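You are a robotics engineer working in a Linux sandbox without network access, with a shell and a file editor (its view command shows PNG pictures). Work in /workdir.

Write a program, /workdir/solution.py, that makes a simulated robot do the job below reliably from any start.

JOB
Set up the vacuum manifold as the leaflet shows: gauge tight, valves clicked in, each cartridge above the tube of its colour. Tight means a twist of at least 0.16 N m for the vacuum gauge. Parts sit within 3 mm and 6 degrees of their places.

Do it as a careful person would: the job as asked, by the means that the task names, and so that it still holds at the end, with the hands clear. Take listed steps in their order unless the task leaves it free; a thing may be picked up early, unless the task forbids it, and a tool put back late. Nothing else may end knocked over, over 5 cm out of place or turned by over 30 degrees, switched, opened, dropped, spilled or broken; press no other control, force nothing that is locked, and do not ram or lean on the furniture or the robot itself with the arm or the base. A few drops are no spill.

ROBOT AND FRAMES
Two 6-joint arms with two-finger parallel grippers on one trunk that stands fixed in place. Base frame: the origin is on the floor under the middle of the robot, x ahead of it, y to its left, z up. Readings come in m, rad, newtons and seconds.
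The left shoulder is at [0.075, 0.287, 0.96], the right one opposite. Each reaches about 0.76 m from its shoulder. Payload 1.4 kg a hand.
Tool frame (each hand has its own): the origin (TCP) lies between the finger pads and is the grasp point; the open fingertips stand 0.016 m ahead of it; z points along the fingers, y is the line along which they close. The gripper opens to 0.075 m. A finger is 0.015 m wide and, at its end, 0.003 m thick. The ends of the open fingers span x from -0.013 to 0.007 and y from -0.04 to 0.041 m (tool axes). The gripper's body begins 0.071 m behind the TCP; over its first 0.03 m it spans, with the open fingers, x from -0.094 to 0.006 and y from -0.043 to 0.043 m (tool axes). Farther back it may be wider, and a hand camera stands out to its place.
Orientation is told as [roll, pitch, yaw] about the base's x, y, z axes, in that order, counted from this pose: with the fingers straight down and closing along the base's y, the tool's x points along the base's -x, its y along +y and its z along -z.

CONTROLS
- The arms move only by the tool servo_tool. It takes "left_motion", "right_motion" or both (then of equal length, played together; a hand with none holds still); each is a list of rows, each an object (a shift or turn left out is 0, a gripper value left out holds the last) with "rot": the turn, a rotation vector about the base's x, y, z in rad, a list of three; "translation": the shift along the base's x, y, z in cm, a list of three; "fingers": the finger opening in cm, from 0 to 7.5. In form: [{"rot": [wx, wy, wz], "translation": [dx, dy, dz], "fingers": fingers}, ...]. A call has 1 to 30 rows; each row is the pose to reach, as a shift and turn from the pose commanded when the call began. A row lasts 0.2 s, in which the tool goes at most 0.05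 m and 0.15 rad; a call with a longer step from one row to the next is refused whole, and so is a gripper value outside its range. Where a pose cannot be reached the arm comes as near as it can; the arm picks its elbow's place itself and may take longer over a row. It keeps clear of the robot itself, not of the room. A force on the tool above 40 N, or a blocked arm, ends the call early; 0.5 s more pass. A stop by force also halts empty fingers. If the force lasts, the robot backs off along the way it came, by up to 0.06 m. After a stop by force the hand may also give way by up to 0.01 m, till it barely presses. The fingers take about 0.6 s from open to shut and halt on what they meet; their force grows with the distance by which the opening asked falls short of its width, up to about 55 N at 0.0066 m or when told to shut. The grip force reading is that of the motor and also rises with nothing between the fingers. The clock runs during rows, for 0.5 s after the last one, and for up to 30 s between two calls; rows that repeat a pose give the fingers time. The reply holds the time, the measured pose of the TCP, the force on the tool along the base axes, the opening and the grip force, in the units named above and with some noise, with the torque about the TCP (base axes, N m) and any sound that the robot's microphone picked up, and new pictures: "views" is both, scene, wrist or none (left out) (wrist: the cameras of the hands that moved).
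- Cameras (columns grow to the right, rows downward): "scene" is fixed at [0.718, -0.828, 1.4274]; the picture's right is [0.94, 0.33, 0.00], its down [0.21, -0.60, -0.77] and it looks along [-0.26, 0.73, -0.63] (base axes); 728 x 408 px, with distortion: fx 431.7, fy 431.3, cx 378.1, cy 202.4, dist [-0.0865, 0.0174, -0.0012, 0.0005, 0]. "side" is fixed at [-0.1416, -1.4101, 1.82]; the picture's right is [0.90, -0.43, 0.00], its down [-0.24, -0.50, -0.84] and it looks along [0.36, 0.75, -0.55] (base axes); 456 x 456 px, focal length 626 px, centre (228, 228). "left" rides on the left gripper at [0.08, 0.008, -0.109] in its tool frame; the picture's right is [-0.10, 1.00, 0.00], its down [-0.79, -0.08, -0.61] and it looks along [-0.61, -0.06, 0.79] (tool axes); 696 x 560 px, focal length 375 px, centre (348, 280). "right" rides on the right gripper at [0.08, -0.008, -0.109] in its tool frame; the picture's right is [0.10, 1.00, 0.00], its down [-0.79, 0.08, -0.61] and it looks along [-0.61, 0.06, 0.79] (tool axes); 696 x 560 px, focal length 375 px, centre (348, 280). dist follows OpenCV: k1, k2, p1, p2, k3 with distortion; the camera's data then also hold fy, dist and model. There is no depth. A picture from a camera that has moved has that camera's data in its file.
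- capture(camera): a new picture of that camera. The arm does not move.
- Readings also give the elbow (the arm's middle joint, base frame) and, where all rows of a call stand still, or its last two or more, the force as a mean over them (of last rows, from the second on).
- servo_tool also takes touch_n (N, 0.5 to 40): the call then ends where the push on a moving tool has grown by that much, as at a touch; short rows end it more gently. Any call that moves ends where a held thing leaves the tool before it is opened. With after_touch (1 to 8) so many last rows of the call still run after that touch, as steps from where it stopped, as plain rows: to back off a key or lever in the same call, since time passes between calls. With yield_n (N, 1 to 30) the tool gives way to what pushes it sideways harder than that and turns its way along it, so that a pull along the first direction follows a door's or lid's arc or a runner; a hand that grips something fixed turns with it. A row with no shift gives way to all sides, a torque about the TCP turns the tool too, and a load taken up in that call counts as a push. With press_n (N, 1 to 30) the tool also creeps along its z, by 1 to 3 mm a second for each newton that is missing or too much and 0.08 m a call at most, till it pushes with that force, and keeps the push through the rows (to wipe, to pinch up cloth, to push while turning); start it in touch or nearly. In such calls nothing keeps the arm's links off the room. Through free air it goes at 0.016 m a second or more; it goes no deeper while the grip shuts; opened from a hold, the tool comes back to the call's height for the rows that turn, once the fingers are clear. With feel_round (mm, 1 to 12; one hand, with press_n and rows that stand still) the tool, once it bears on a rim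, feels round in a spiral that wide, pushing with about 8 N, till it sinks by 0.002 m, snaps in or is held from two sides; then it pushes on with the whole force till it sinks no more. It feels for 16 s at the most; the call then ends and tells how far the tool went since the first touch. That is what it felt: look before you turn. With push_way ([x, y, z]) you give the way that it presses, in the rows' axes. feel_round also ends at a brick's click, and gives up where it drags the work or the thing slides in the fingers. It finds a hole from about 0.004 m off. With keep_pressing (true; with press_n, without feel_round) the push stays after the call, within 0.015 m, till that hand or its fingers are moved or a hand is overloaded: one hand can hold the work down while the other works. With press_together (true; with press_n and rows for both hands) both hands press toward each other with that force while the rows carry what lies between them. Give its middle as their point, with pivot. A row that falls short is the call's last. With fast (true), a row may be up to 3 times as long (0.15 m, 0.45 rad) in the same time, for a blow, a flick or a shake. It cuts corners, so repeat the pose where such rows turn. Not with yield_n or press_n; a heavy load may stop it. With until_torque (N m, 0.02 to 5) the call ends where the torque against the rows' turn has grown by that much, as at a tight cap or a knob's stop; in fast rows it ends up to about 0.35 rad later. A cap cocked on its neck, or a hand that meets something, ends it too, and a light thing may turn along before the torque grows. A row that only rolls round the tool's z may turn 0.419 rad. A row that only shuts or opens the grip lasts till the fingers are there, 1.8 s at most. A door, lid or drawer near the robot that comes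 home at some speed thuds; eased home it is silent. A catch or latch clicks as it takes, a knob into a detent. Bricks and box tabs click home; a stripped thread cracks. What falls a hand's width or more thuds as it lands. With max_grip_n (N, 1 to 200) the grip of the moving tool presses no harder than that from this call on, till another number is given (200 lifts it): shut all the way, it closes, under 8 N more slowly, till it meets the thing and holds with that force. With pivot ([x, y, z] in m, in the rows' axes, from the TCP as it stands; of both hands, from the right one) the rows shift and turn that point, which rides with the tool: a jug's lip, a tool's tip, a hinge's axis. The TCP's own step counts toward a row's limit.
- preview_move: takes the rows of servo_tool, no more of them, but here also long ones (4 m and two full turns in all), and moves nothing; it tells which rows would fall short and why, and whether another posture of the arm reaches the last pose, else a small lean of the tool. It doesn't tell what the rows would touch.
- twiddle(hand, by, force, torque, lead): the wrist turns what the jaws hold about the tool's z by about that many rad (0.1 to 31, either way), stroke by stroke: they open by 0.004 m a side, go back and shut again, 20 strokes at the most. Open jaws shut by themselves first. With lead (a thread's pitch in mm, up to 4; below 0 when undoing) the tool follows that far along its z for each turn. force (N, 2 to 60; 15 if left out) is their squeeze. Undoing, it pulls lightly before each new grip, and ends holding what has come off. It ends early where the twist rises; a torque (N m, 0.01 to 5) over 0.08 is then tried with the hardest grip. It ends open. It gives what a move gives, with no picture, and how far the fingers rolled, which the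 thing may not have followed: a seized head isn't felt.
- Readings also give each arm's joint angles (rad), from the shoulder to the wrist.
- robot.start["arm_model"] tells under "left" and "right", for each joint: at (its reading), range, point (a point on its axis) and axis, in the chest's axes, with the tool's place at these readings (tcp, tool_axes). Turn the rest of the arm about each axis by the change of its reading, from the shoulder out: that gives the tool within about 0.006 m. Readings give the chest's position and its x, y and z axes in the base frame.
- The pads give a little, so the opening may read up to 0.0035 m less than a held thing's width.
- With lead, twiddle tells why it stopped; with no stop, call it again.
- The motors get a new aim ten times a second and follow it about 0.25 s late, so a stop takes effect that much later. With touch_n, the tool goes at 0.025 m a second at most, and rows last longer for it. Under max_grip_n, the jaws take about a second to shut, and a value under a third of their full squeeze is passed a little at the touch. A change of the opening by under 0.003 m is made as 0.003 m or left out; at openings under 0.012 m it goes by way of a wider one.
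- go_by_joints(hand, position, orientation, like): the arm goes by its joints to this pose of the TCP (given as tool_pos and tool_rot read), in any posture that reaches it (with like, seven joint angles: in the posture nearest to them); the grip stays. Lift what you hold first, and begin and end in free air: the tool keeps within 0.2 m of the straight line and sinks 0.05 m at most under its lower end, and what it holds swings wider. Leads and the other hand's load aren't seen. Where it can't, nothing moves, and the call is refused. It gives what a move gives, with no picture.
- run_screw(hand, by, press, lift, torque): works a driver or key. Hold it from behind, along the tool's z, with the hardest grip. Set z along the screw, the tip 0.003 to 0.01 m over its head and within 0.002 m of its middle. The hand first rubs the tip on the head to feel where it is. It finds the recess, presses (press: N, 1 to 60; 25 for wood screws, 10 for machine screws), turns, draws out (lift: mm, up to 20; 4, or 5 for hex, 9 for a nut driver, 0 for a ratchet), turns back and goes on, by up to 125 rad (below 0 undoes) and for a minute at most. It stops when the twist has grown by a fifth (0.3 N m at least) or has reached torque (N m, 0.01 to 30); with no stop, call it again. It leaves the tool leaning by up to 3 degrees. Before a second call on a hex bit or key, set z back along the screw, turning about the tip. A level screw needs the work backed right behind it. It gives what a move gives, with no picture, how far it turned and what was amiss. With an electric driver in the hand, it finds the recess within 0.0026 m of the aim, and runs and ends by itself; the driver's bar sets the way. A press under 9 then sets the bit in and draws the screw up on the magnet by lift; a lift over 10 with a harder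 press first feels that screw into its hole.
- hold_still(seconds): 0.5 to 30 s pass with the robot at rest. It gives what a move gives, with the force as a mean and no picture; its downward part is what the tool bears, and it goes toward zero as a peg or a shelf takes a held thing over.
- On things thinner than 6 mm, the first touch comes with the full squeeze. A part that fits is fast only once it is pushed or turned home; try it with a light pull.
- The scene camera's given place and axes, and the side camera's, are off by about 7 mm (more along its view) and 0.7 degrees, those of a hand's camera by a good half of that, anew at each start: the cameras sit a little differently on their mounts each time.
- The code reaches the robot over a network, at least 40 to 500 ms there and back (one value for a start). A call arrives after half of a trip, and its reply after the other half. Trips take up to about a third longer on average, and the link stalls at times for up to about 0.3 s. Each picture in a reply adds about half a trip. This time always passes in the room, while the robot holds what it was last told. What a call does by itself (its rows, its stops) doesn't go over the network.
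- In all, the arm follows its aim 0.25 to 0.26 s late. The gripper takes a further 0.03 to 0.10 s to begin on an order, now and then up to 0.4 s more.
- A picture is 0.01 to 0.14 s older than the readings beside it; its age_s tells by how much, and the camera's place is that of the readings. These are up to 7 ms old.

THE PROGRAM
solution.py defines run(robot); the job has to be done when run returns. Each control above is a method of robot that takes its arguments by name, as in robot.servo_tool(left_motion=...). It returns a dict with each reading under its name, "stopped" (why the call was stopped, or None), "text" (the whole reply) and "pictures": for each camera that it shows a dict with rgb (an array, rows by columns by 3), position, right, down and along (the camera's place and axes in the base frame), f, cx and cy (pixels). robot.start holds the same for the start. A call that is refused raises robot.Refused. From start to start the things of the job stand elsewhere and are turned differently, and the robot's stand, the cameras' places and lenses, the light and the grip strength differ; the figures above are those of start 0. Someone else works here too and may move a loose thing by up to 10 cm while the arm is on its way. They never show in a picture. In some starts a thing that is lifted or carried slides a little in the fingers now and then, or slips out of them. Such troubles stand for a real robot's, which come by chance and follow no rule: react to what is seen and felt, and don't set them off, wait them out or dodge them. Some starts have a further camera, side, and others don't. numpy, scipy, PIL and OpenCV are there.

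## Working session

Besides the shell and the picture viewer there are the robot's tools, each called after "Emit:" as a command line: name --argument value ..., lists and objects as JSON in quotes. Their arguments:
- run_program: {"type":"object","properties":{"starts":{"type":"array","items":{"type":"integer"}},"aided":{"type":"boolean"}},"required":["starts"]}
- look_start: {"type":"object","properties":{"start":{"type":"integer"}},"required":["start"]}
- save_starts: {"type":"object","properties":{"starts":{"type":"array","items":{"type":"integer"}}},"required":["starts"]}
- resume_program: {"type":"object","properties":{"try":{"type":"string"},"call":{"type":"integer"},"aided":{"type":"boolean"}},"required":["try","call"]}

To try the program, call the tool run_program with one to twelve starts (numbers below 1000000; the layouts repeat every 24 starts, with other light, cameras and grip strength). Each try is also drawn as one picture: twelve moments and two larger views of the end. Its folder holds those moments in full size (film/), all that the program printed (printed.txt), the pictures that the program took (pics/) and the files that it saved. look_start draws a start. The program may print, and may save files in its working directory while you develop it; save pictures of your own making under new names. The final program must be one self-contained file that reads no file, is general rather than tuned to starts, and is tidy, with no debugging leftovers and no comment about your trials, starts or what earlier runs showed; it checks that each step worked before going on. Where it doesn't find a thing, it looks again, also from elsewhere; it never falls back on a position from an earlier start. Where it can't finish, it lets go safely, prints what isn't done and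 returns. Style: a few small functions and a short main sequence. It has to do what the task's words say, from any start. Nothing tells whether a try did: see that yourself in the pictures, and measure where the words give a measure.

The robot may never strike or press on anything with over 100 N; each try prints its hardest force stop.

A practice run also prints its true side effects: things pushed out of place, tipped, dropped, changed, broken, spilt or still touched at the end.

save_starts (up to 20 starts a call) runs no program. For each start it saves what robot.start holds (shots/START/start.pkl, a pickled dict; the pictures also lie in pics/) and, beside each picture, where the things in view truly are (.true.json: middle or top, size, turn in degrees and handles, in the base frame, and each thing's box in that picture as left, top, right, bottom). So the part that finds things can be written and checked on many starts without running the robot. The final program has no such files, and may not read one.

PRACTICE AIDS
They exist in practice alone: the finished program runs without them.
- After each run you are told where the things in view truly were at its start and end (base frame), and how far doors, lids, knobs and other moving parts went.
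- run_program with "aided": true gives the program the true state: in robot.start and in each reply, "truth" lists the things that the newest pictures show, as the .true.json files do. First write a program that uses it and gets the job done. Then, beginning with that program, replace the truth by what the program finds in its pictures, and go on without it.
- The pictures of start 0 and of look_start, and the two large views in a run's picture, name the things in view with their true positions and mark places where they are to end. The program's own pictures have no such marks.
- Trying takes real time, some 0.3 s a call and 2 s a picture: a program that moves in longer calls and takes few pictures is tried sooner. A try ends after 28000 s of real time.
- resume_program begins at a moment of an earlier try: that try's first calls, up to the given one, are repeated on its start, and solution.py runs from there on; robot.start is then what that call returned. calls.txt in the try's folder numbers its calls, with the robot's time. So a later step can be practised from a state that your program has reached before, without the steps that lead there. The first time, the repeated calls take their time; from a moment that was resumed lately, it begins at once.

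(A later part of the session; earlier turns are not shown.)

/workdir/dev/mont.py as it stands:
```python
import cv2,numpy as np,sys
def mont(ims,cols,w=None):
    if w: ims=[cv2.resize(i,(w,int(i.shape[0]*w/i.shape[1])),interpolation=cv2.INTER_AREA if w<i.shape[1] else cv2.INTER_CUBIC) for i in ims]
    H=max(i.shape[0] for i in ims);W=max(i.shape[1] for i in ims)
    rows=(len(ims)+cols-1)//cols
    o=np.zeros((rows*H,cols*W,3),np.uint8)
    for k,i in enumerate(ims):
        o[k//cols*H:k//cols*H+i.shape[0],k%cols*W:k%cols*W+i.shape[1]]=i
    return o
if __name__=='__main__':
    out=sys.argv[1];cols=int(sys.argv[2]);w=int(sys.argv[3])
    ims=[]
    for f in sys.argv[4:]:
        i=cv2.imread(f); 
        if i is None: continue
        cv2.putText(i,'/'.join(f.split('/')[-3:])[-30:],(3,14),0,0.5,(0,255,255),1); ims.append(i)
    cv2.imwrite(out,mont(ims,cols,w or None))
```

View /workdir/v/a.png

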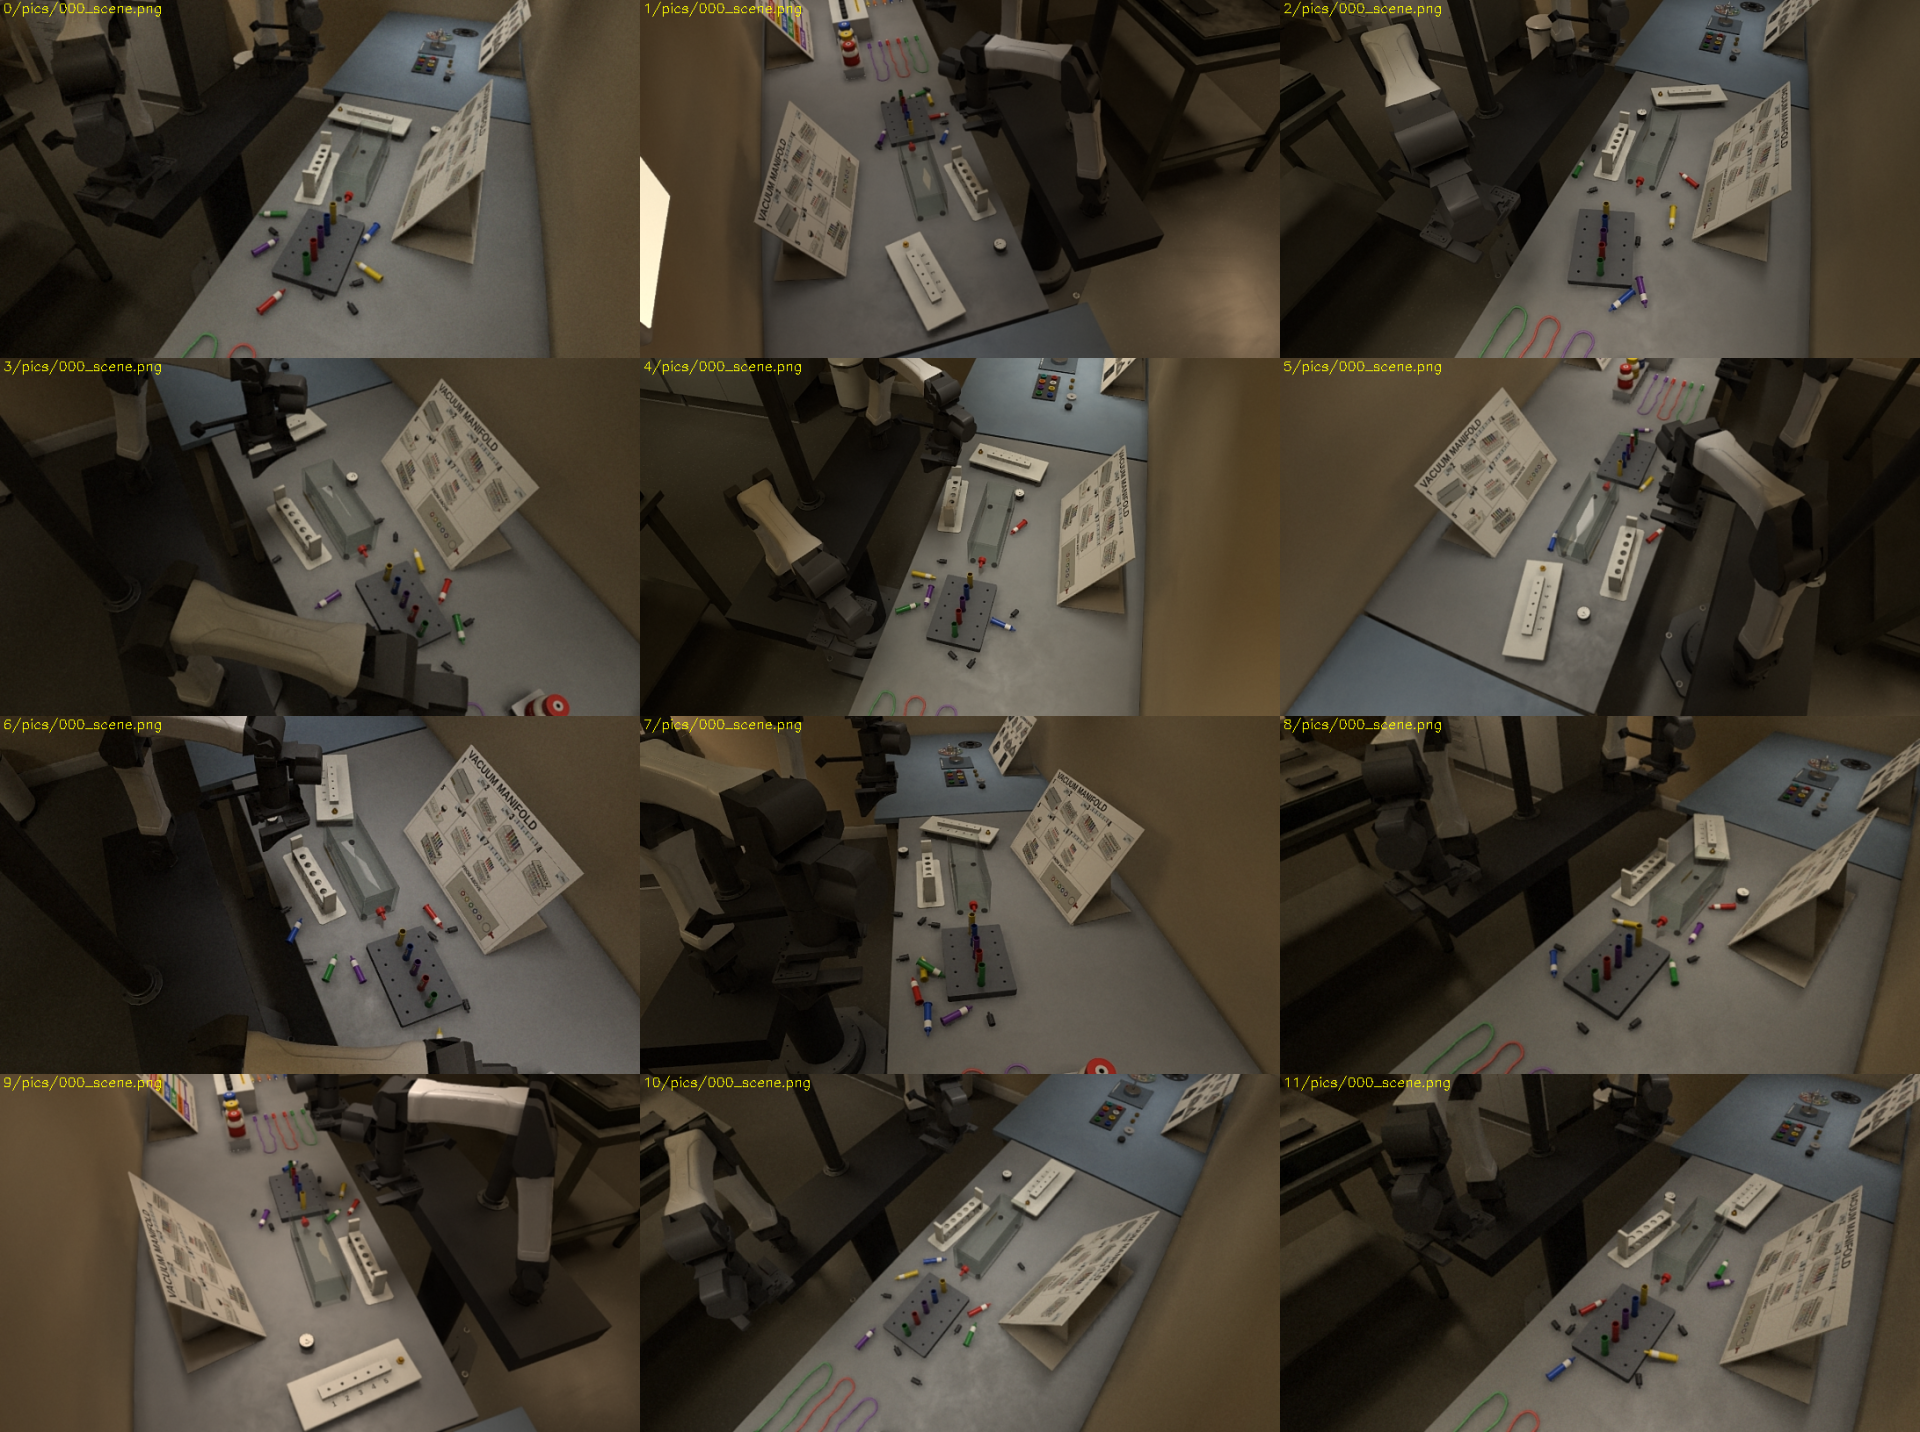

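View /workdir/v/b.png

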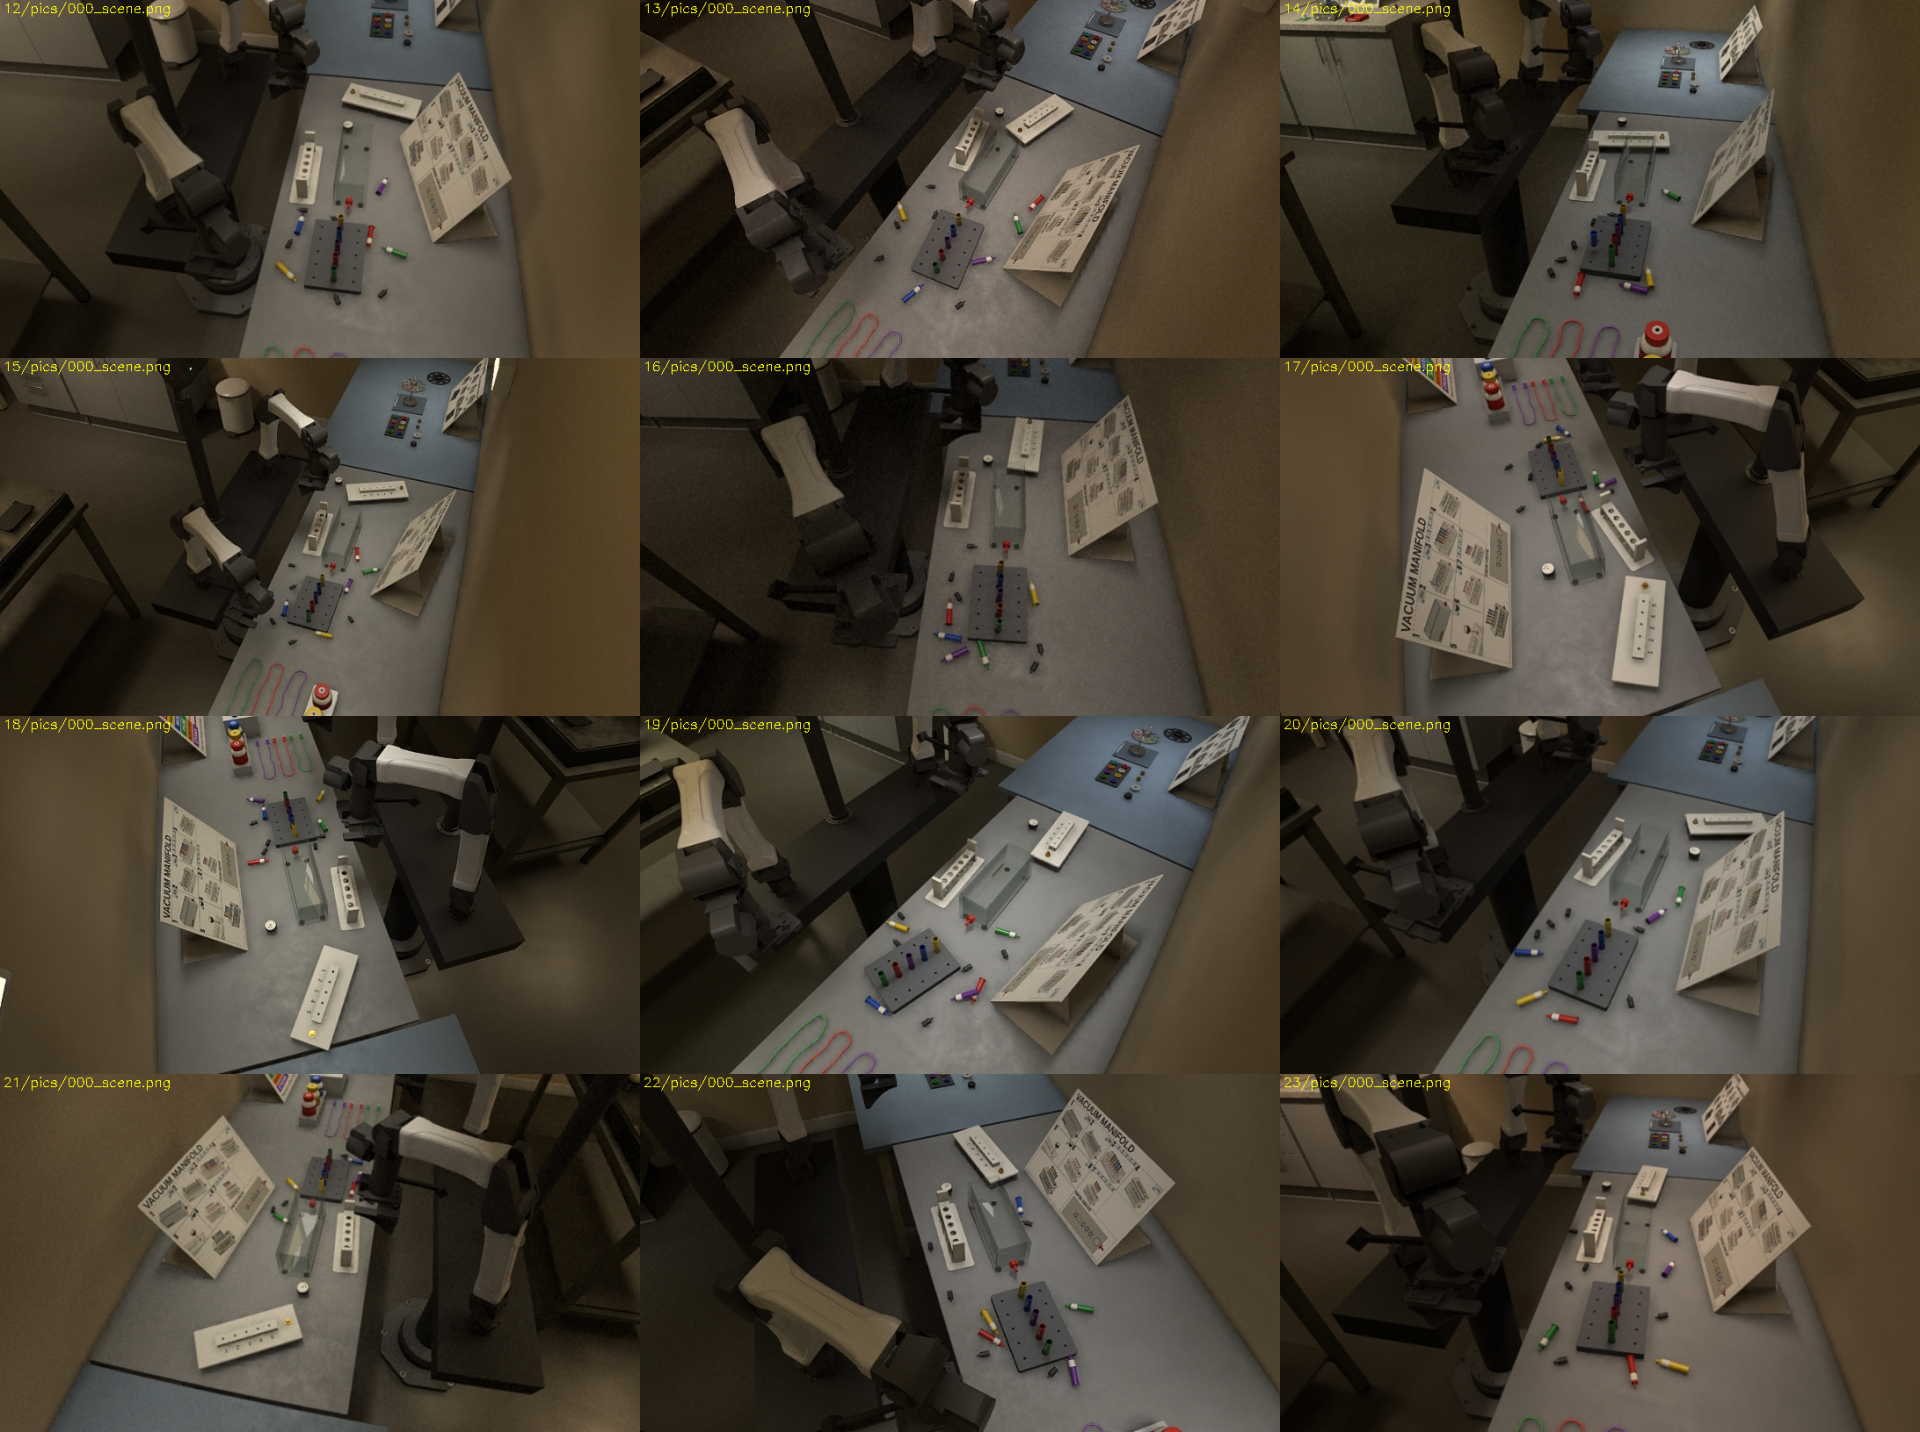

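```bash
cd /workdir; python3 - <<'E'
import pickle,numpy as np
for s in range(24):
    d=pickle.load(open(f'shots/{s}/start.pkl','rb'))
    p=d['pictures']
    print(s,d['chest position'],[ (k,round(v['f'],1),v['rgb'].shape, v.get('dist')) for k,v in p.items() if k in('scene','left')])
print(d['arm_model']['left']['point'])
E
```

```text
0 [-0.0001, -0.0001, 0.9599] [('scene', 431.7, (408, 728, 3), array([-0.0865,  0.0174, -0.0012,  0.0005,  0.    ])), ('left', 375.4, (560, 696, 3), None)]
1 [0.0001, 0.0, 0.96] [('scene', 526.4, (408, 728, 3), array([-0.0865,  0.0174, -0.0012,  0.0005,  0.    ])), ('left', 375.4, (560, 696, 3), None)]
2 [0.0001, -0.0002, 0.9599] [('scene', 400.0, (408, 728, 3), array([-0.0865,  0.0174, -0.0012,  0.0005,  0.    ])), ('left', 375.4, (560, 696, 3), None)]
3 [0.0, -0.0001, 0.9601] [('scene', 476.0, (408, 728, 3), array([-0.0865,  0.0174, -0.0012,  0.0005,  0.    ])), ('left', 375.4, (560, 696, 3), None)]
4 [0.0001, -0.0, 0.9601] [('scene', 526.4, (408, 728, 3), array([-0.0865,  0.0174, -0.0012,  0.0005,  0.    ])), ('left', 375.4, (560, 696, 3), None)]
5 [0.0001, -0.0001, 0.9599] [('scene', 416.3, (408, 728, 3), array([-0.0865,  0.0174, -0.0012,  0.0005,  0.    ])), ('left', 375.4, (560, 696, 3), None)]
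6 [0.0001, 0.0, 0.96] [('scene', 510.0, (408, 728, 3), array([-0.0865,  0.0174, -0.0012,  0.0005,  0.    ])), ('left', 375.4, (560, 696, 3), None)]
7 [-0.0002, 0.0001, 0.9601] [('scene', 430.0, (408, 728, 3), array([-0.0865,  0.0174, -0.0012,  0.0005,  0.    ])), ('left', 375.4, (560, 696, 3), None)]
8 [-0.0002, 0.0001, 0.9599] [('scene', 435.7, (408, 728, 3), array([-0.0865,  0.0174, -0.0012,  0.0005,  0.    ])), ('left', 375.4, (560, 696, 3), None)]
9 [0.0001, 0.0, 0.96] [('scene', 434.2, (408, 728, 3), array([-0.0865,  0.0174, -0.0012,  0.0005,  0.    ])), ('left', 375.4, (560, 696, 3), None)]
10 [-0.0001, 0.0002, 0.9599] [('scene', 396.8, (408, 728, 3), array([-0.0865,  0.0174, -0.0012,  0.0005,  0.    ])), ('left', 375.4, (560, 696, 3), None)]
11 [-0.0001, -0.0001, 0.96] [('scene', 428.9, (408, 728, 3), array([-0.0865,  0.0174, -0.0012,  0.0005,  0.    ])), ('left', 375.4, (560, 696, 3), None)]
12 [-0.0002, -0.0, 0.96] [('scene', 526.4, (408, 728, 3), array([-0.0865,  0.0174, -0.0012,  0.0005,  0.    ])), ('left', 375.4, (560, 696, 3), None)]
13 [-0.0001, -0.0001, 0.9599] [('scene', 374.5, (408, 728, 3), array([-0.0865,  0.0174, -0.0012,  0.0005,  0.    ])), ('left', 375.4, (560, 696, 3), None)]
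14 [-0.0002, 0.0002, 0.96] [('scene', 526.4, (408, 728, 3), array([-0.0865,  0.0174, -0.0012,  0.0005,  0.    ])), ('left', 375.4, (560, 696, 3), None)]
15 [-0.0002, 0.0, 0.9602] [('scene', 526.4, (408, 728, 3), array([-0.0865,  0.0174, -0.0012,  0.0005,  0.    ])), ('left', 375.4, (560, 696, 3), None)]
16 [0.0001, 0.0001, 0.9599] [('scene', 415.5, (408, 728, 3), array([-0.0865,  0.0174, -0.0012,  0.0005,  0.    ])), ('left', 375.4, (560, 696, 3), None)]
17 [-0.0, 0.0, 0.9599] [('scene', 432.6, (408, 728, 3), array([-0.0865,  0.0174, -0.0012,  0.0005,  0.    ])), ('left', 375.4, (560, 696, 3), None)]
18 [0.0, 0.0, 0.9599] [('scene', 396.1, (408, 728, 3), array([-0.0865,  0.0174, -0.0012,  0.0005,  0.    ])), ('left', 375.4, (560, 696, 3), None)]
19 [-0.0001, 0.0, 0.96] [('scene', 411.3, (408, 728, 3), array([-0.0865,  0.0174, -0.0012,  0.0005,  0.    ])), ('left', 375.4, (560, 696, 3), None)]
20 [0.0001, -0.0, 0.9601] [('scene', 431.2, (408, 728, 3), array([-0.0865,  0.0174, -0.0012,  0.0005,  0.    ])), ('left', 375.4, (560, 696, 3), None)]
21 [-0.0002, 0.0001, 0.9601] [('scene', 400.4, (408, 728, 3), array([-0.0865,  0.0174, -0.0012,  0.0005,  0.    ])), ('left', 375.4, (560, 696, 3), None)]
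22 [0.0, 0.0, 0.9599] [('scene', 465.0, (408, 728, 3), array([-0.0865,  0.0174, -0.0012,  0.0005,  0.    ])), ('left', 375.4, (560, 696, 3), None)]
23 [0.0001, -0.0001, 0.9601] [('scene', 410.1, (408, 728, 3), array([-0.0865,  0.0174, -0.0012,  0.0005,  0.    ])), ('left', 375.4, (560, 696, 3), None)]
[[0.06, 0.3, -0.0409], [0.0747, 0.2864, 0.0], [0.0747, 0.2864, 0.0], [0.1218, 0.2431, 0.2561], [0.3069, 0.0728, 0.2755], [0.3363, 0.0458, 0.2018], [0.3075, 0.0725, 0.1662]]
```

```bash
cd /workdir; cat > dev/base0.py <<'E'
import numpy as np, cv2, pickle, time, os, sys
from scipy.spatial.transform import Rotation as Rot
R0=np.diag([-1.,1,-1])
def rmat(rpy): return Rot.from_euler('xyz',rpy).as_matrix()@R0
def rpy(R): return Rot.from_matrix(R@R0).as_euler('xyz')
LOG=[]
def keep(tag,r):
    d={k:v for k,v in r.items() if k!='text'}
    LOG.append((tag,d)); pickle.dump(d,open(f'rec_{len(LOG):03d}_{tag}.pkl','wb'))
class Arm:
    def __init__(s,robot,side):
        s.robot=robot;s.side=side;s.r=robot.start
        s.p=np.array(s.r[side+'_tool_pos']);s.R=rmat(s.r[side+'_tool_rot'])
    def meas(s): return np.array(s.r[s.side+'_tool_pos']),rmat(s.r[s.side+'_tool_rot'])
    def move(s,p,R=None,fingers=None,step=0.03,rstep=0.12,**kw):
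        p=np.array(p,float);R=s.R if R is None else R
        while True:
            d=p-s.p;w=Rot.from_matrix(R@s.R.T).as_rotvec()
            n=int(max(1,np.ceil(np.linalg.norm(d)/step),np.ceil(np.linalg.norm(w)/rstep)))
            m=min(n,30)
            rows=[{'translation':(d*100*(i+1)/n).tolist(),'rot':(w*(i+1)/n).tolist()} for i in range(m)]
            if fingers is not None:
                for r in rows:r['fingers']=fingers*100
            s.r=s.robot.servo_tool(**{s.side+'_motion':rows},**kw)
            s.p=s.p+d*m/n;s.R=Rot.from_rotvec(w*m/n).as_matrix()@s.R
            if m==n or s.r['stopped']:break
        pm,Rm=s.meas()
        print(s.side,'t',s.r['t'],'cmd',s.p.round(4),'err',((pm-s.p)*1000).round(1),np.degrees(Rot.from_matrix(Rm@s.R.T).as_rotvec()).round(2),'F',s.r[s.side+'_ft_force'],'q',s.r[s.side+'_joint angles'],s.r['stopped'])
        return s.r
    def snap(s,tag):
        r=s.robot.capture(camera=s.side);keep(tag,r);return r
E
cat dev/base0.py > solution.py; cat >> solution.py <<'E'
def run(robot):
    print(os.getcwd(),sys.version,os.listdir('.'),os.path.exists('/workdir/dev'),os.cpu_count())
    print([a for a in dir(robot) if not a.startswith('_')])
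    L=Arm(robot,'left');Rr=Arm(robot,'right')
    r=L.move([0.40,0.05,1.05],rmat([0,-0.5,0]));print(r['text']);print(r.keys())
    r=L.snap('a');print(r['text']);print(r.keys())
    L.move([0.55,0.02,1.05],rmat([0,-1.0,0]));L.snap('b')
    L.move([0.62,0.05,1.05],rmat([0,-1.0,0]));L.snap('c')
    L.move([0.62,-0.05,1.05],rmat([0,-1.0,0]));L.snap('d')
    L.move([0.58,-0.05,0.98],rmat([0,-1.0,0]));L.snap('e')
    L.move([0.58,0.05,0.98],rmat([0,-1.0,0]));L.snap('f')
    L.move([0.62,0.0,1.12],rmat([0,-1.0,0]));L.snap('g')
    L.move([0.4,0.2,1.05],rmat([0,0,0]));L.snap('h')
E
```

```text
(no output)
```

Emit:
run_program --starts '[0]' --aided true

```text
start 0: the program ran to its end; ended at 14 s after 16 calls; force stops 0; side effects: none; picture: runs/004_start0/film.png
truly, at the start (base frame, m): collection rack middle [0.39, -0.043, 0.786], turned -83.0 degrees; manifold cover middle [0.453, 0.272, 0.765], turned 175.0 degrees; collection tube middle [0.496, -0.339, 0.783], turned -90.0 degrees; sorbent cartridge middle [0.452, -0.46, 0.748], turned -20.0 degrees; collection tube middle [0.497, -0.219, 0.783], turned -90.0 degrees; sorbent cartridge middle [0.615, -0.321, 0.748], turned 68.0 degrees; collection tube middle [0.495, -0.379, 0.783], turned -90.0 degrees; sorbent cartridge middle [0.339, -0.234, 0.748], turned 109.0 degrees; collection tube middle [0.496, -0.259, 0.783], turned -90.0 degrees; sorbent cartridge middle [0.589, -0.218, 0.748], turned 165.0 degrees; collection tube middle [0.496, -0.299, 0.783], turned -90.0 degrees; sorbent cartridge middle [0.373, -0.335, 0.748], turned -28.0 degrees; vacuum gauge middle [0.675, 0.284, 0.755], turned 133.0 degrees; flow valve middle [0.609, -0.42, 0.747], turned 141.0 degrees;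 flow valve middle [0.37, -0.288, 0.747], turned -24.0 degrees; flow valve middle [0.515, -0.185, 0.747], turned -1.0 degrees
truly, at the end (base frame, m): collection rack middle [0.39, -0.043, 0.786], turned -83.0 degrees; manifold cover middle [0.453, 0.272, 0.765], turned 175.0 degrees; collection tube middle [0.496, -0.339, 0.783], turned -90.0 degrees; sorbent cartridge middle [0.452, -0.46, 0.748], turned -20.0 degrees; collection tube middle [0.497, -0.219, 0.783], turned -90.0 degrees; sorbent cartridge middle [0.615, -0.321, 0.748], turned 68.0 degrees; collection tube middle [0.495, -0.379, 0.783], turned -90.0 degrees; sorbent cartridge middle [0.339, -0.234, 0.748], turned 109.0 degrees; collection tube middle [0.496, -0.259, 0.783], turned -90.0 degrees; sorbent cartridge middle [0.589, -0.218, 0.748], turned 165.0 degrees; collection tube middle [0.496, -0.299, 0.783], turned -90.0 degrees; sorbent cartridge middle [0.373, -0.335, 0.748], turned -28.0 degrees; vacuum gauge middle [0.675, 0.284, 0.755], turned 133.0 degrees; flow valve middle [0.609, -0.42, 0.747], turned 141.0 degrees; flow valve middle [0.37, -0.288, 0.747], turned -24.0 degrees; flow valve middle [0.515, -0.185, 0.747], turned -1.0 degrees
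e 2
['Refused', 'start']
left t 1.9 cmd [0.4  0.05 1.05] err [-5.6 -0.6 -0.4] [-0.25  0.63 -0.14] F [-2.4, 2.5, -2.3] q [0.702, 0.387, 0.0, 1.096, 1.269, 1.874, 0.641] None
t: 1.9
left_tool_pos: [0.3944, 0.0494, 1.0496]
left_tool_rot: [-0.005, -0.489, 0.0]
left_ft_force: [-2.4, 2.5, -2.3]
left_wrist_torque: [-0.02, 0.0, 0.0]
left_finger_gap: 0.075
left_grasp_force: 0.1
left_joint angles: [0.702, 0.387, 0.0, 1.096, 1.269, 1.874, 0.641]
left_elbow: [0.151, 0.223, 1.204]
right_tool_pos: [0.2249, -0.5028, 0.993]
right_tool_rot: [-0.012, 0.002, -0.007]
right_ft_force: [-0.1, 0.2, -0.1]
right_wrist_torque: [0.0, 0.01, -0.01]
right_finger_gap: 0.075
right_grasp_force: 0.1
right_joint angles: [-0.764, 0.068, 0.0, 1.705, 1.361, 1.581, -0.757]
right_elbow: [0.0869, -0.3258, 1.223]
left joints allow a turn about the tool's z of: [2.793, -1.396]
chest position: [-0.0001, -0.0001, 0.9599]
chest axes: [[1.0, 0.0, 0.0], [0.0, 1.0, 0.0], [0.0, 0.0, 1.0]]
dict_keys(['stopped', 'text', 't', 'left_tool_pos', 'left_tool_rot', 'left_ft_force', 'left_wrist_torque', 'left_finger_gap', 'left_grasp_force', 'left_joint angles', 'left_elbow', 'right_tool_pos', 'right_tool_rot', 'right_ft_force', 'right_wrist_torque', 'right_finger_gap', 'right_grasp_force', 'right_joint angles', 'right_elbow', "left joints allow a turn about the tool's z of", 'chest position', 'chest axes', 'truth', 'pictures'])
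taken
dict_keys(['stopped', 'text', 'taken', 'truth', 'pictures'])
left t 3.9 cmd [0.55 0.02 1.05] err [-3.2 -1.5  3. ] [-0.56  0.17 -0.29] F [-2.2, 1.3, -0.6] q [0.646, 0.553, 0.0, 1.089, 0.607, 2.094, 0.394] None
left t 5.5 cmd [0.62 0.05 1.05] err [-2.6  0.7  4. ] [-0.28 -0.    0.14] F [3.3, -1.4, 1.4] q [0.515, 0.787, 0.0, 0.709, 0.71, 1.998, 0.302] None
left t 6.6 cmd [ 0.62 -0.05  1.05] err [-0.9 67.4 12. ] [-0.77 -1.61 -0.23] F [-1.3, 0.8, 0.5] q [0.567, 1.009, 0.0, 0.272, 0.908, 2.039, 0.325] None
left t 7.9 cmd [ 0.58 -0.05  0.98] err [-0.3 67.4 -7. ] [ 0.38  0.68 -0.34] F [2.7, -1.2, 0.9] q [0.609, 0.674, 0.0, 1.213, 0.36, 2.068, 0.358] None
left t 9.4 cmd [0.58 0.05 0.98] err [-0.1 67.  -3.2] [-0.    0.06  0.11] F [1.3, -0.5, 0.2] q [0.426, 0.456, 0.0, 1.557, 0.175, 1.925, 0.243] None
left t 11.6 cmd [ 0.62 -0.    1.12] err [ -6.9  74.4 -20.3] [ 0.16  0.29 -0.45] F [0.1, 0.0, 0.0] q [0.475, 0.908, 0.0, 0.274, 1.016, 1.96, 0.265] None
left t 14.2 cmd [0.4  0.2  1.05] err [32.8 38.2 -8.5] [  0.12 -10.71   0.12] F [2.0, -0.1, 1.3] q [0.159, 0.48, 0.0, 0.958, 1.52, 1.602, 0.159] None
```

```bash
cd /workdir; ls -R runs/004_start0; head -3 runs/004_start0/printed.txt; cat runs/004_start0/calls.txt | cut -c1-200; python3 dev/mont.py v/a.png 3 0 runs/004_start0/pics/*left.png
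```

```text
runs/004_start0:
calls.txt
film
film.png
pics
printed.txt
rec_001_a.pkl
rec_002_b.pkl
rec_003_c.pkl
rec_004_d.pkl
rec_005_e.pkl
rec_006_f.pkl
rec_007_g.pkl
rec_008_h.pkl
solution.py

runs/004_start0/film:
00_0s.png
01_0s.png
02_5s.png
03_5s.png
04_5s.png
05_5s.png
06_12s.png
07_12s.png
08_12s.png
09_12s.png
10_14s.png
11_14s.png

runs/004_start0/pics:
000_left.json
000_left.png
000_right.json
000_right.png
000_scene.json
000_scene.png
000_side.json
000_side.png
002_left.json
002_left.png
004_left.json
004_left.png
007_left.json
007_left.png
009_left.json
009_left.png
011_left.json
011_left.png
013_left.json
013_left.png
016_left.json
016_left.png
018_left.json
018_left.png
/workdir/runs/004_start0 3.13.15 (main, Aug  5 2026, 12:25:43) [GCC 15.3.0] ['.link', 'solution.py', 'printed.txt', 'pics'] True 2
['Refused', 'start']
left t 1.9 cmd [0.4  0.05 1.05] err [-5.6 -0.6 -0.4] [-0.25  0.63 -0.14] F [-2.4, 2.5, -2.3] q [0.702, 0.387, 0.0, 1.096, 1.269, 1.874, 0.641] None
1 1.9 s servo_tool
2 2.0 s capture
3 3.9 s servo_tool
4 4.2 s capture
5 5.5 s servo_tool
6 5.5 s capture
7 6.6 s servo_tool
8 6.7 s capture
9 7.9 s servo_tool
10 8.0 s capture
11 9.4 s servo_tool
12 9.5 s capture
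13 11.6 s servo_tool
14 11.6 s capture
15 14.2 s servo_tool
16 14.4 s capture
```

View /workdir/v/a.png

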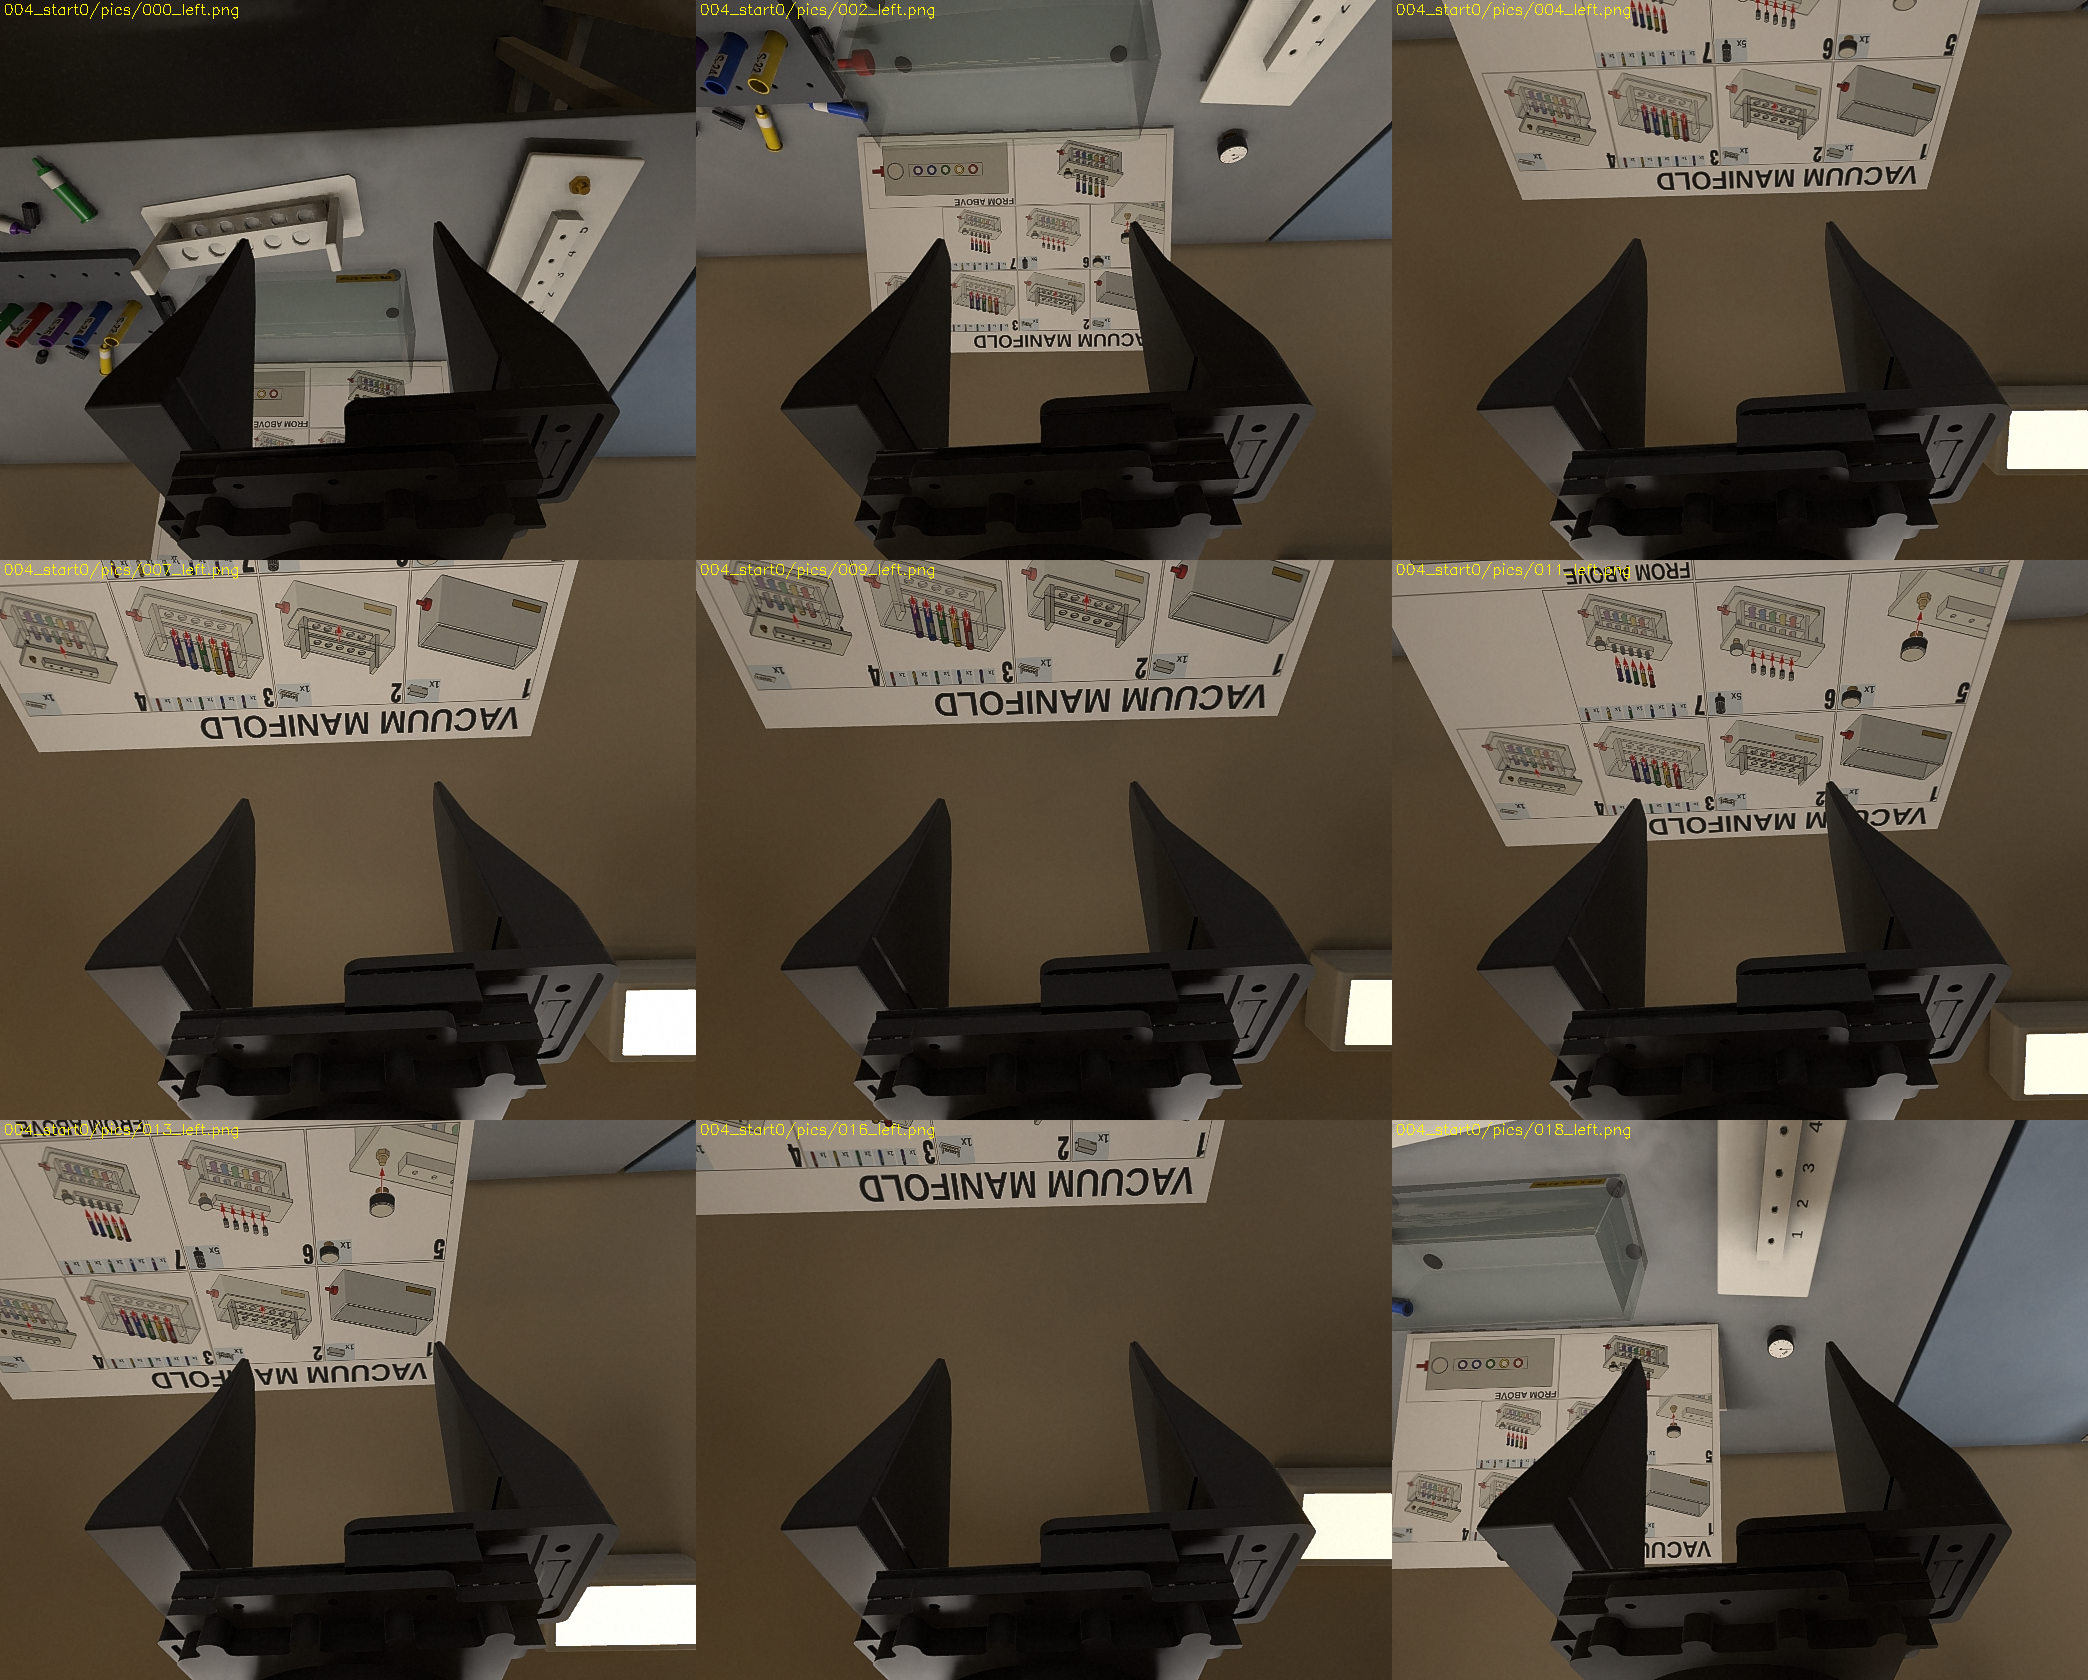

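```bash
cd /workdir; python3 - <<'E'
import cv2,numpy as np
def g(n,y0,y1,x0,x1,s):
    i=cv2.imread(f'runs/004_start0/pics/{n}_left.png')[y0:y1,x0:x1][::-1,::-1]
    return cv2.resize(i,None,fx=s,fy=s,interpolation=cv2.INTER_CUBIC)
a=g('007',0,160,0,580,3);b=g('013',0,160,0,480,3.6);c=g('018',200,290,0,330,5.2)
o=np.zeros((a.shape[0]+b.shape[0]+c.shape[0],1740,3),np.uint8);y=0
for i in(a,b,c):o[y:y+i.shape[0],:i.shape[1]]=i;y+=i.shape[0]
cv2.imwrite('v/a.png',cv2.convertScaleAbs(o,alpha=1.4))
E
```

```text
(no output)
```

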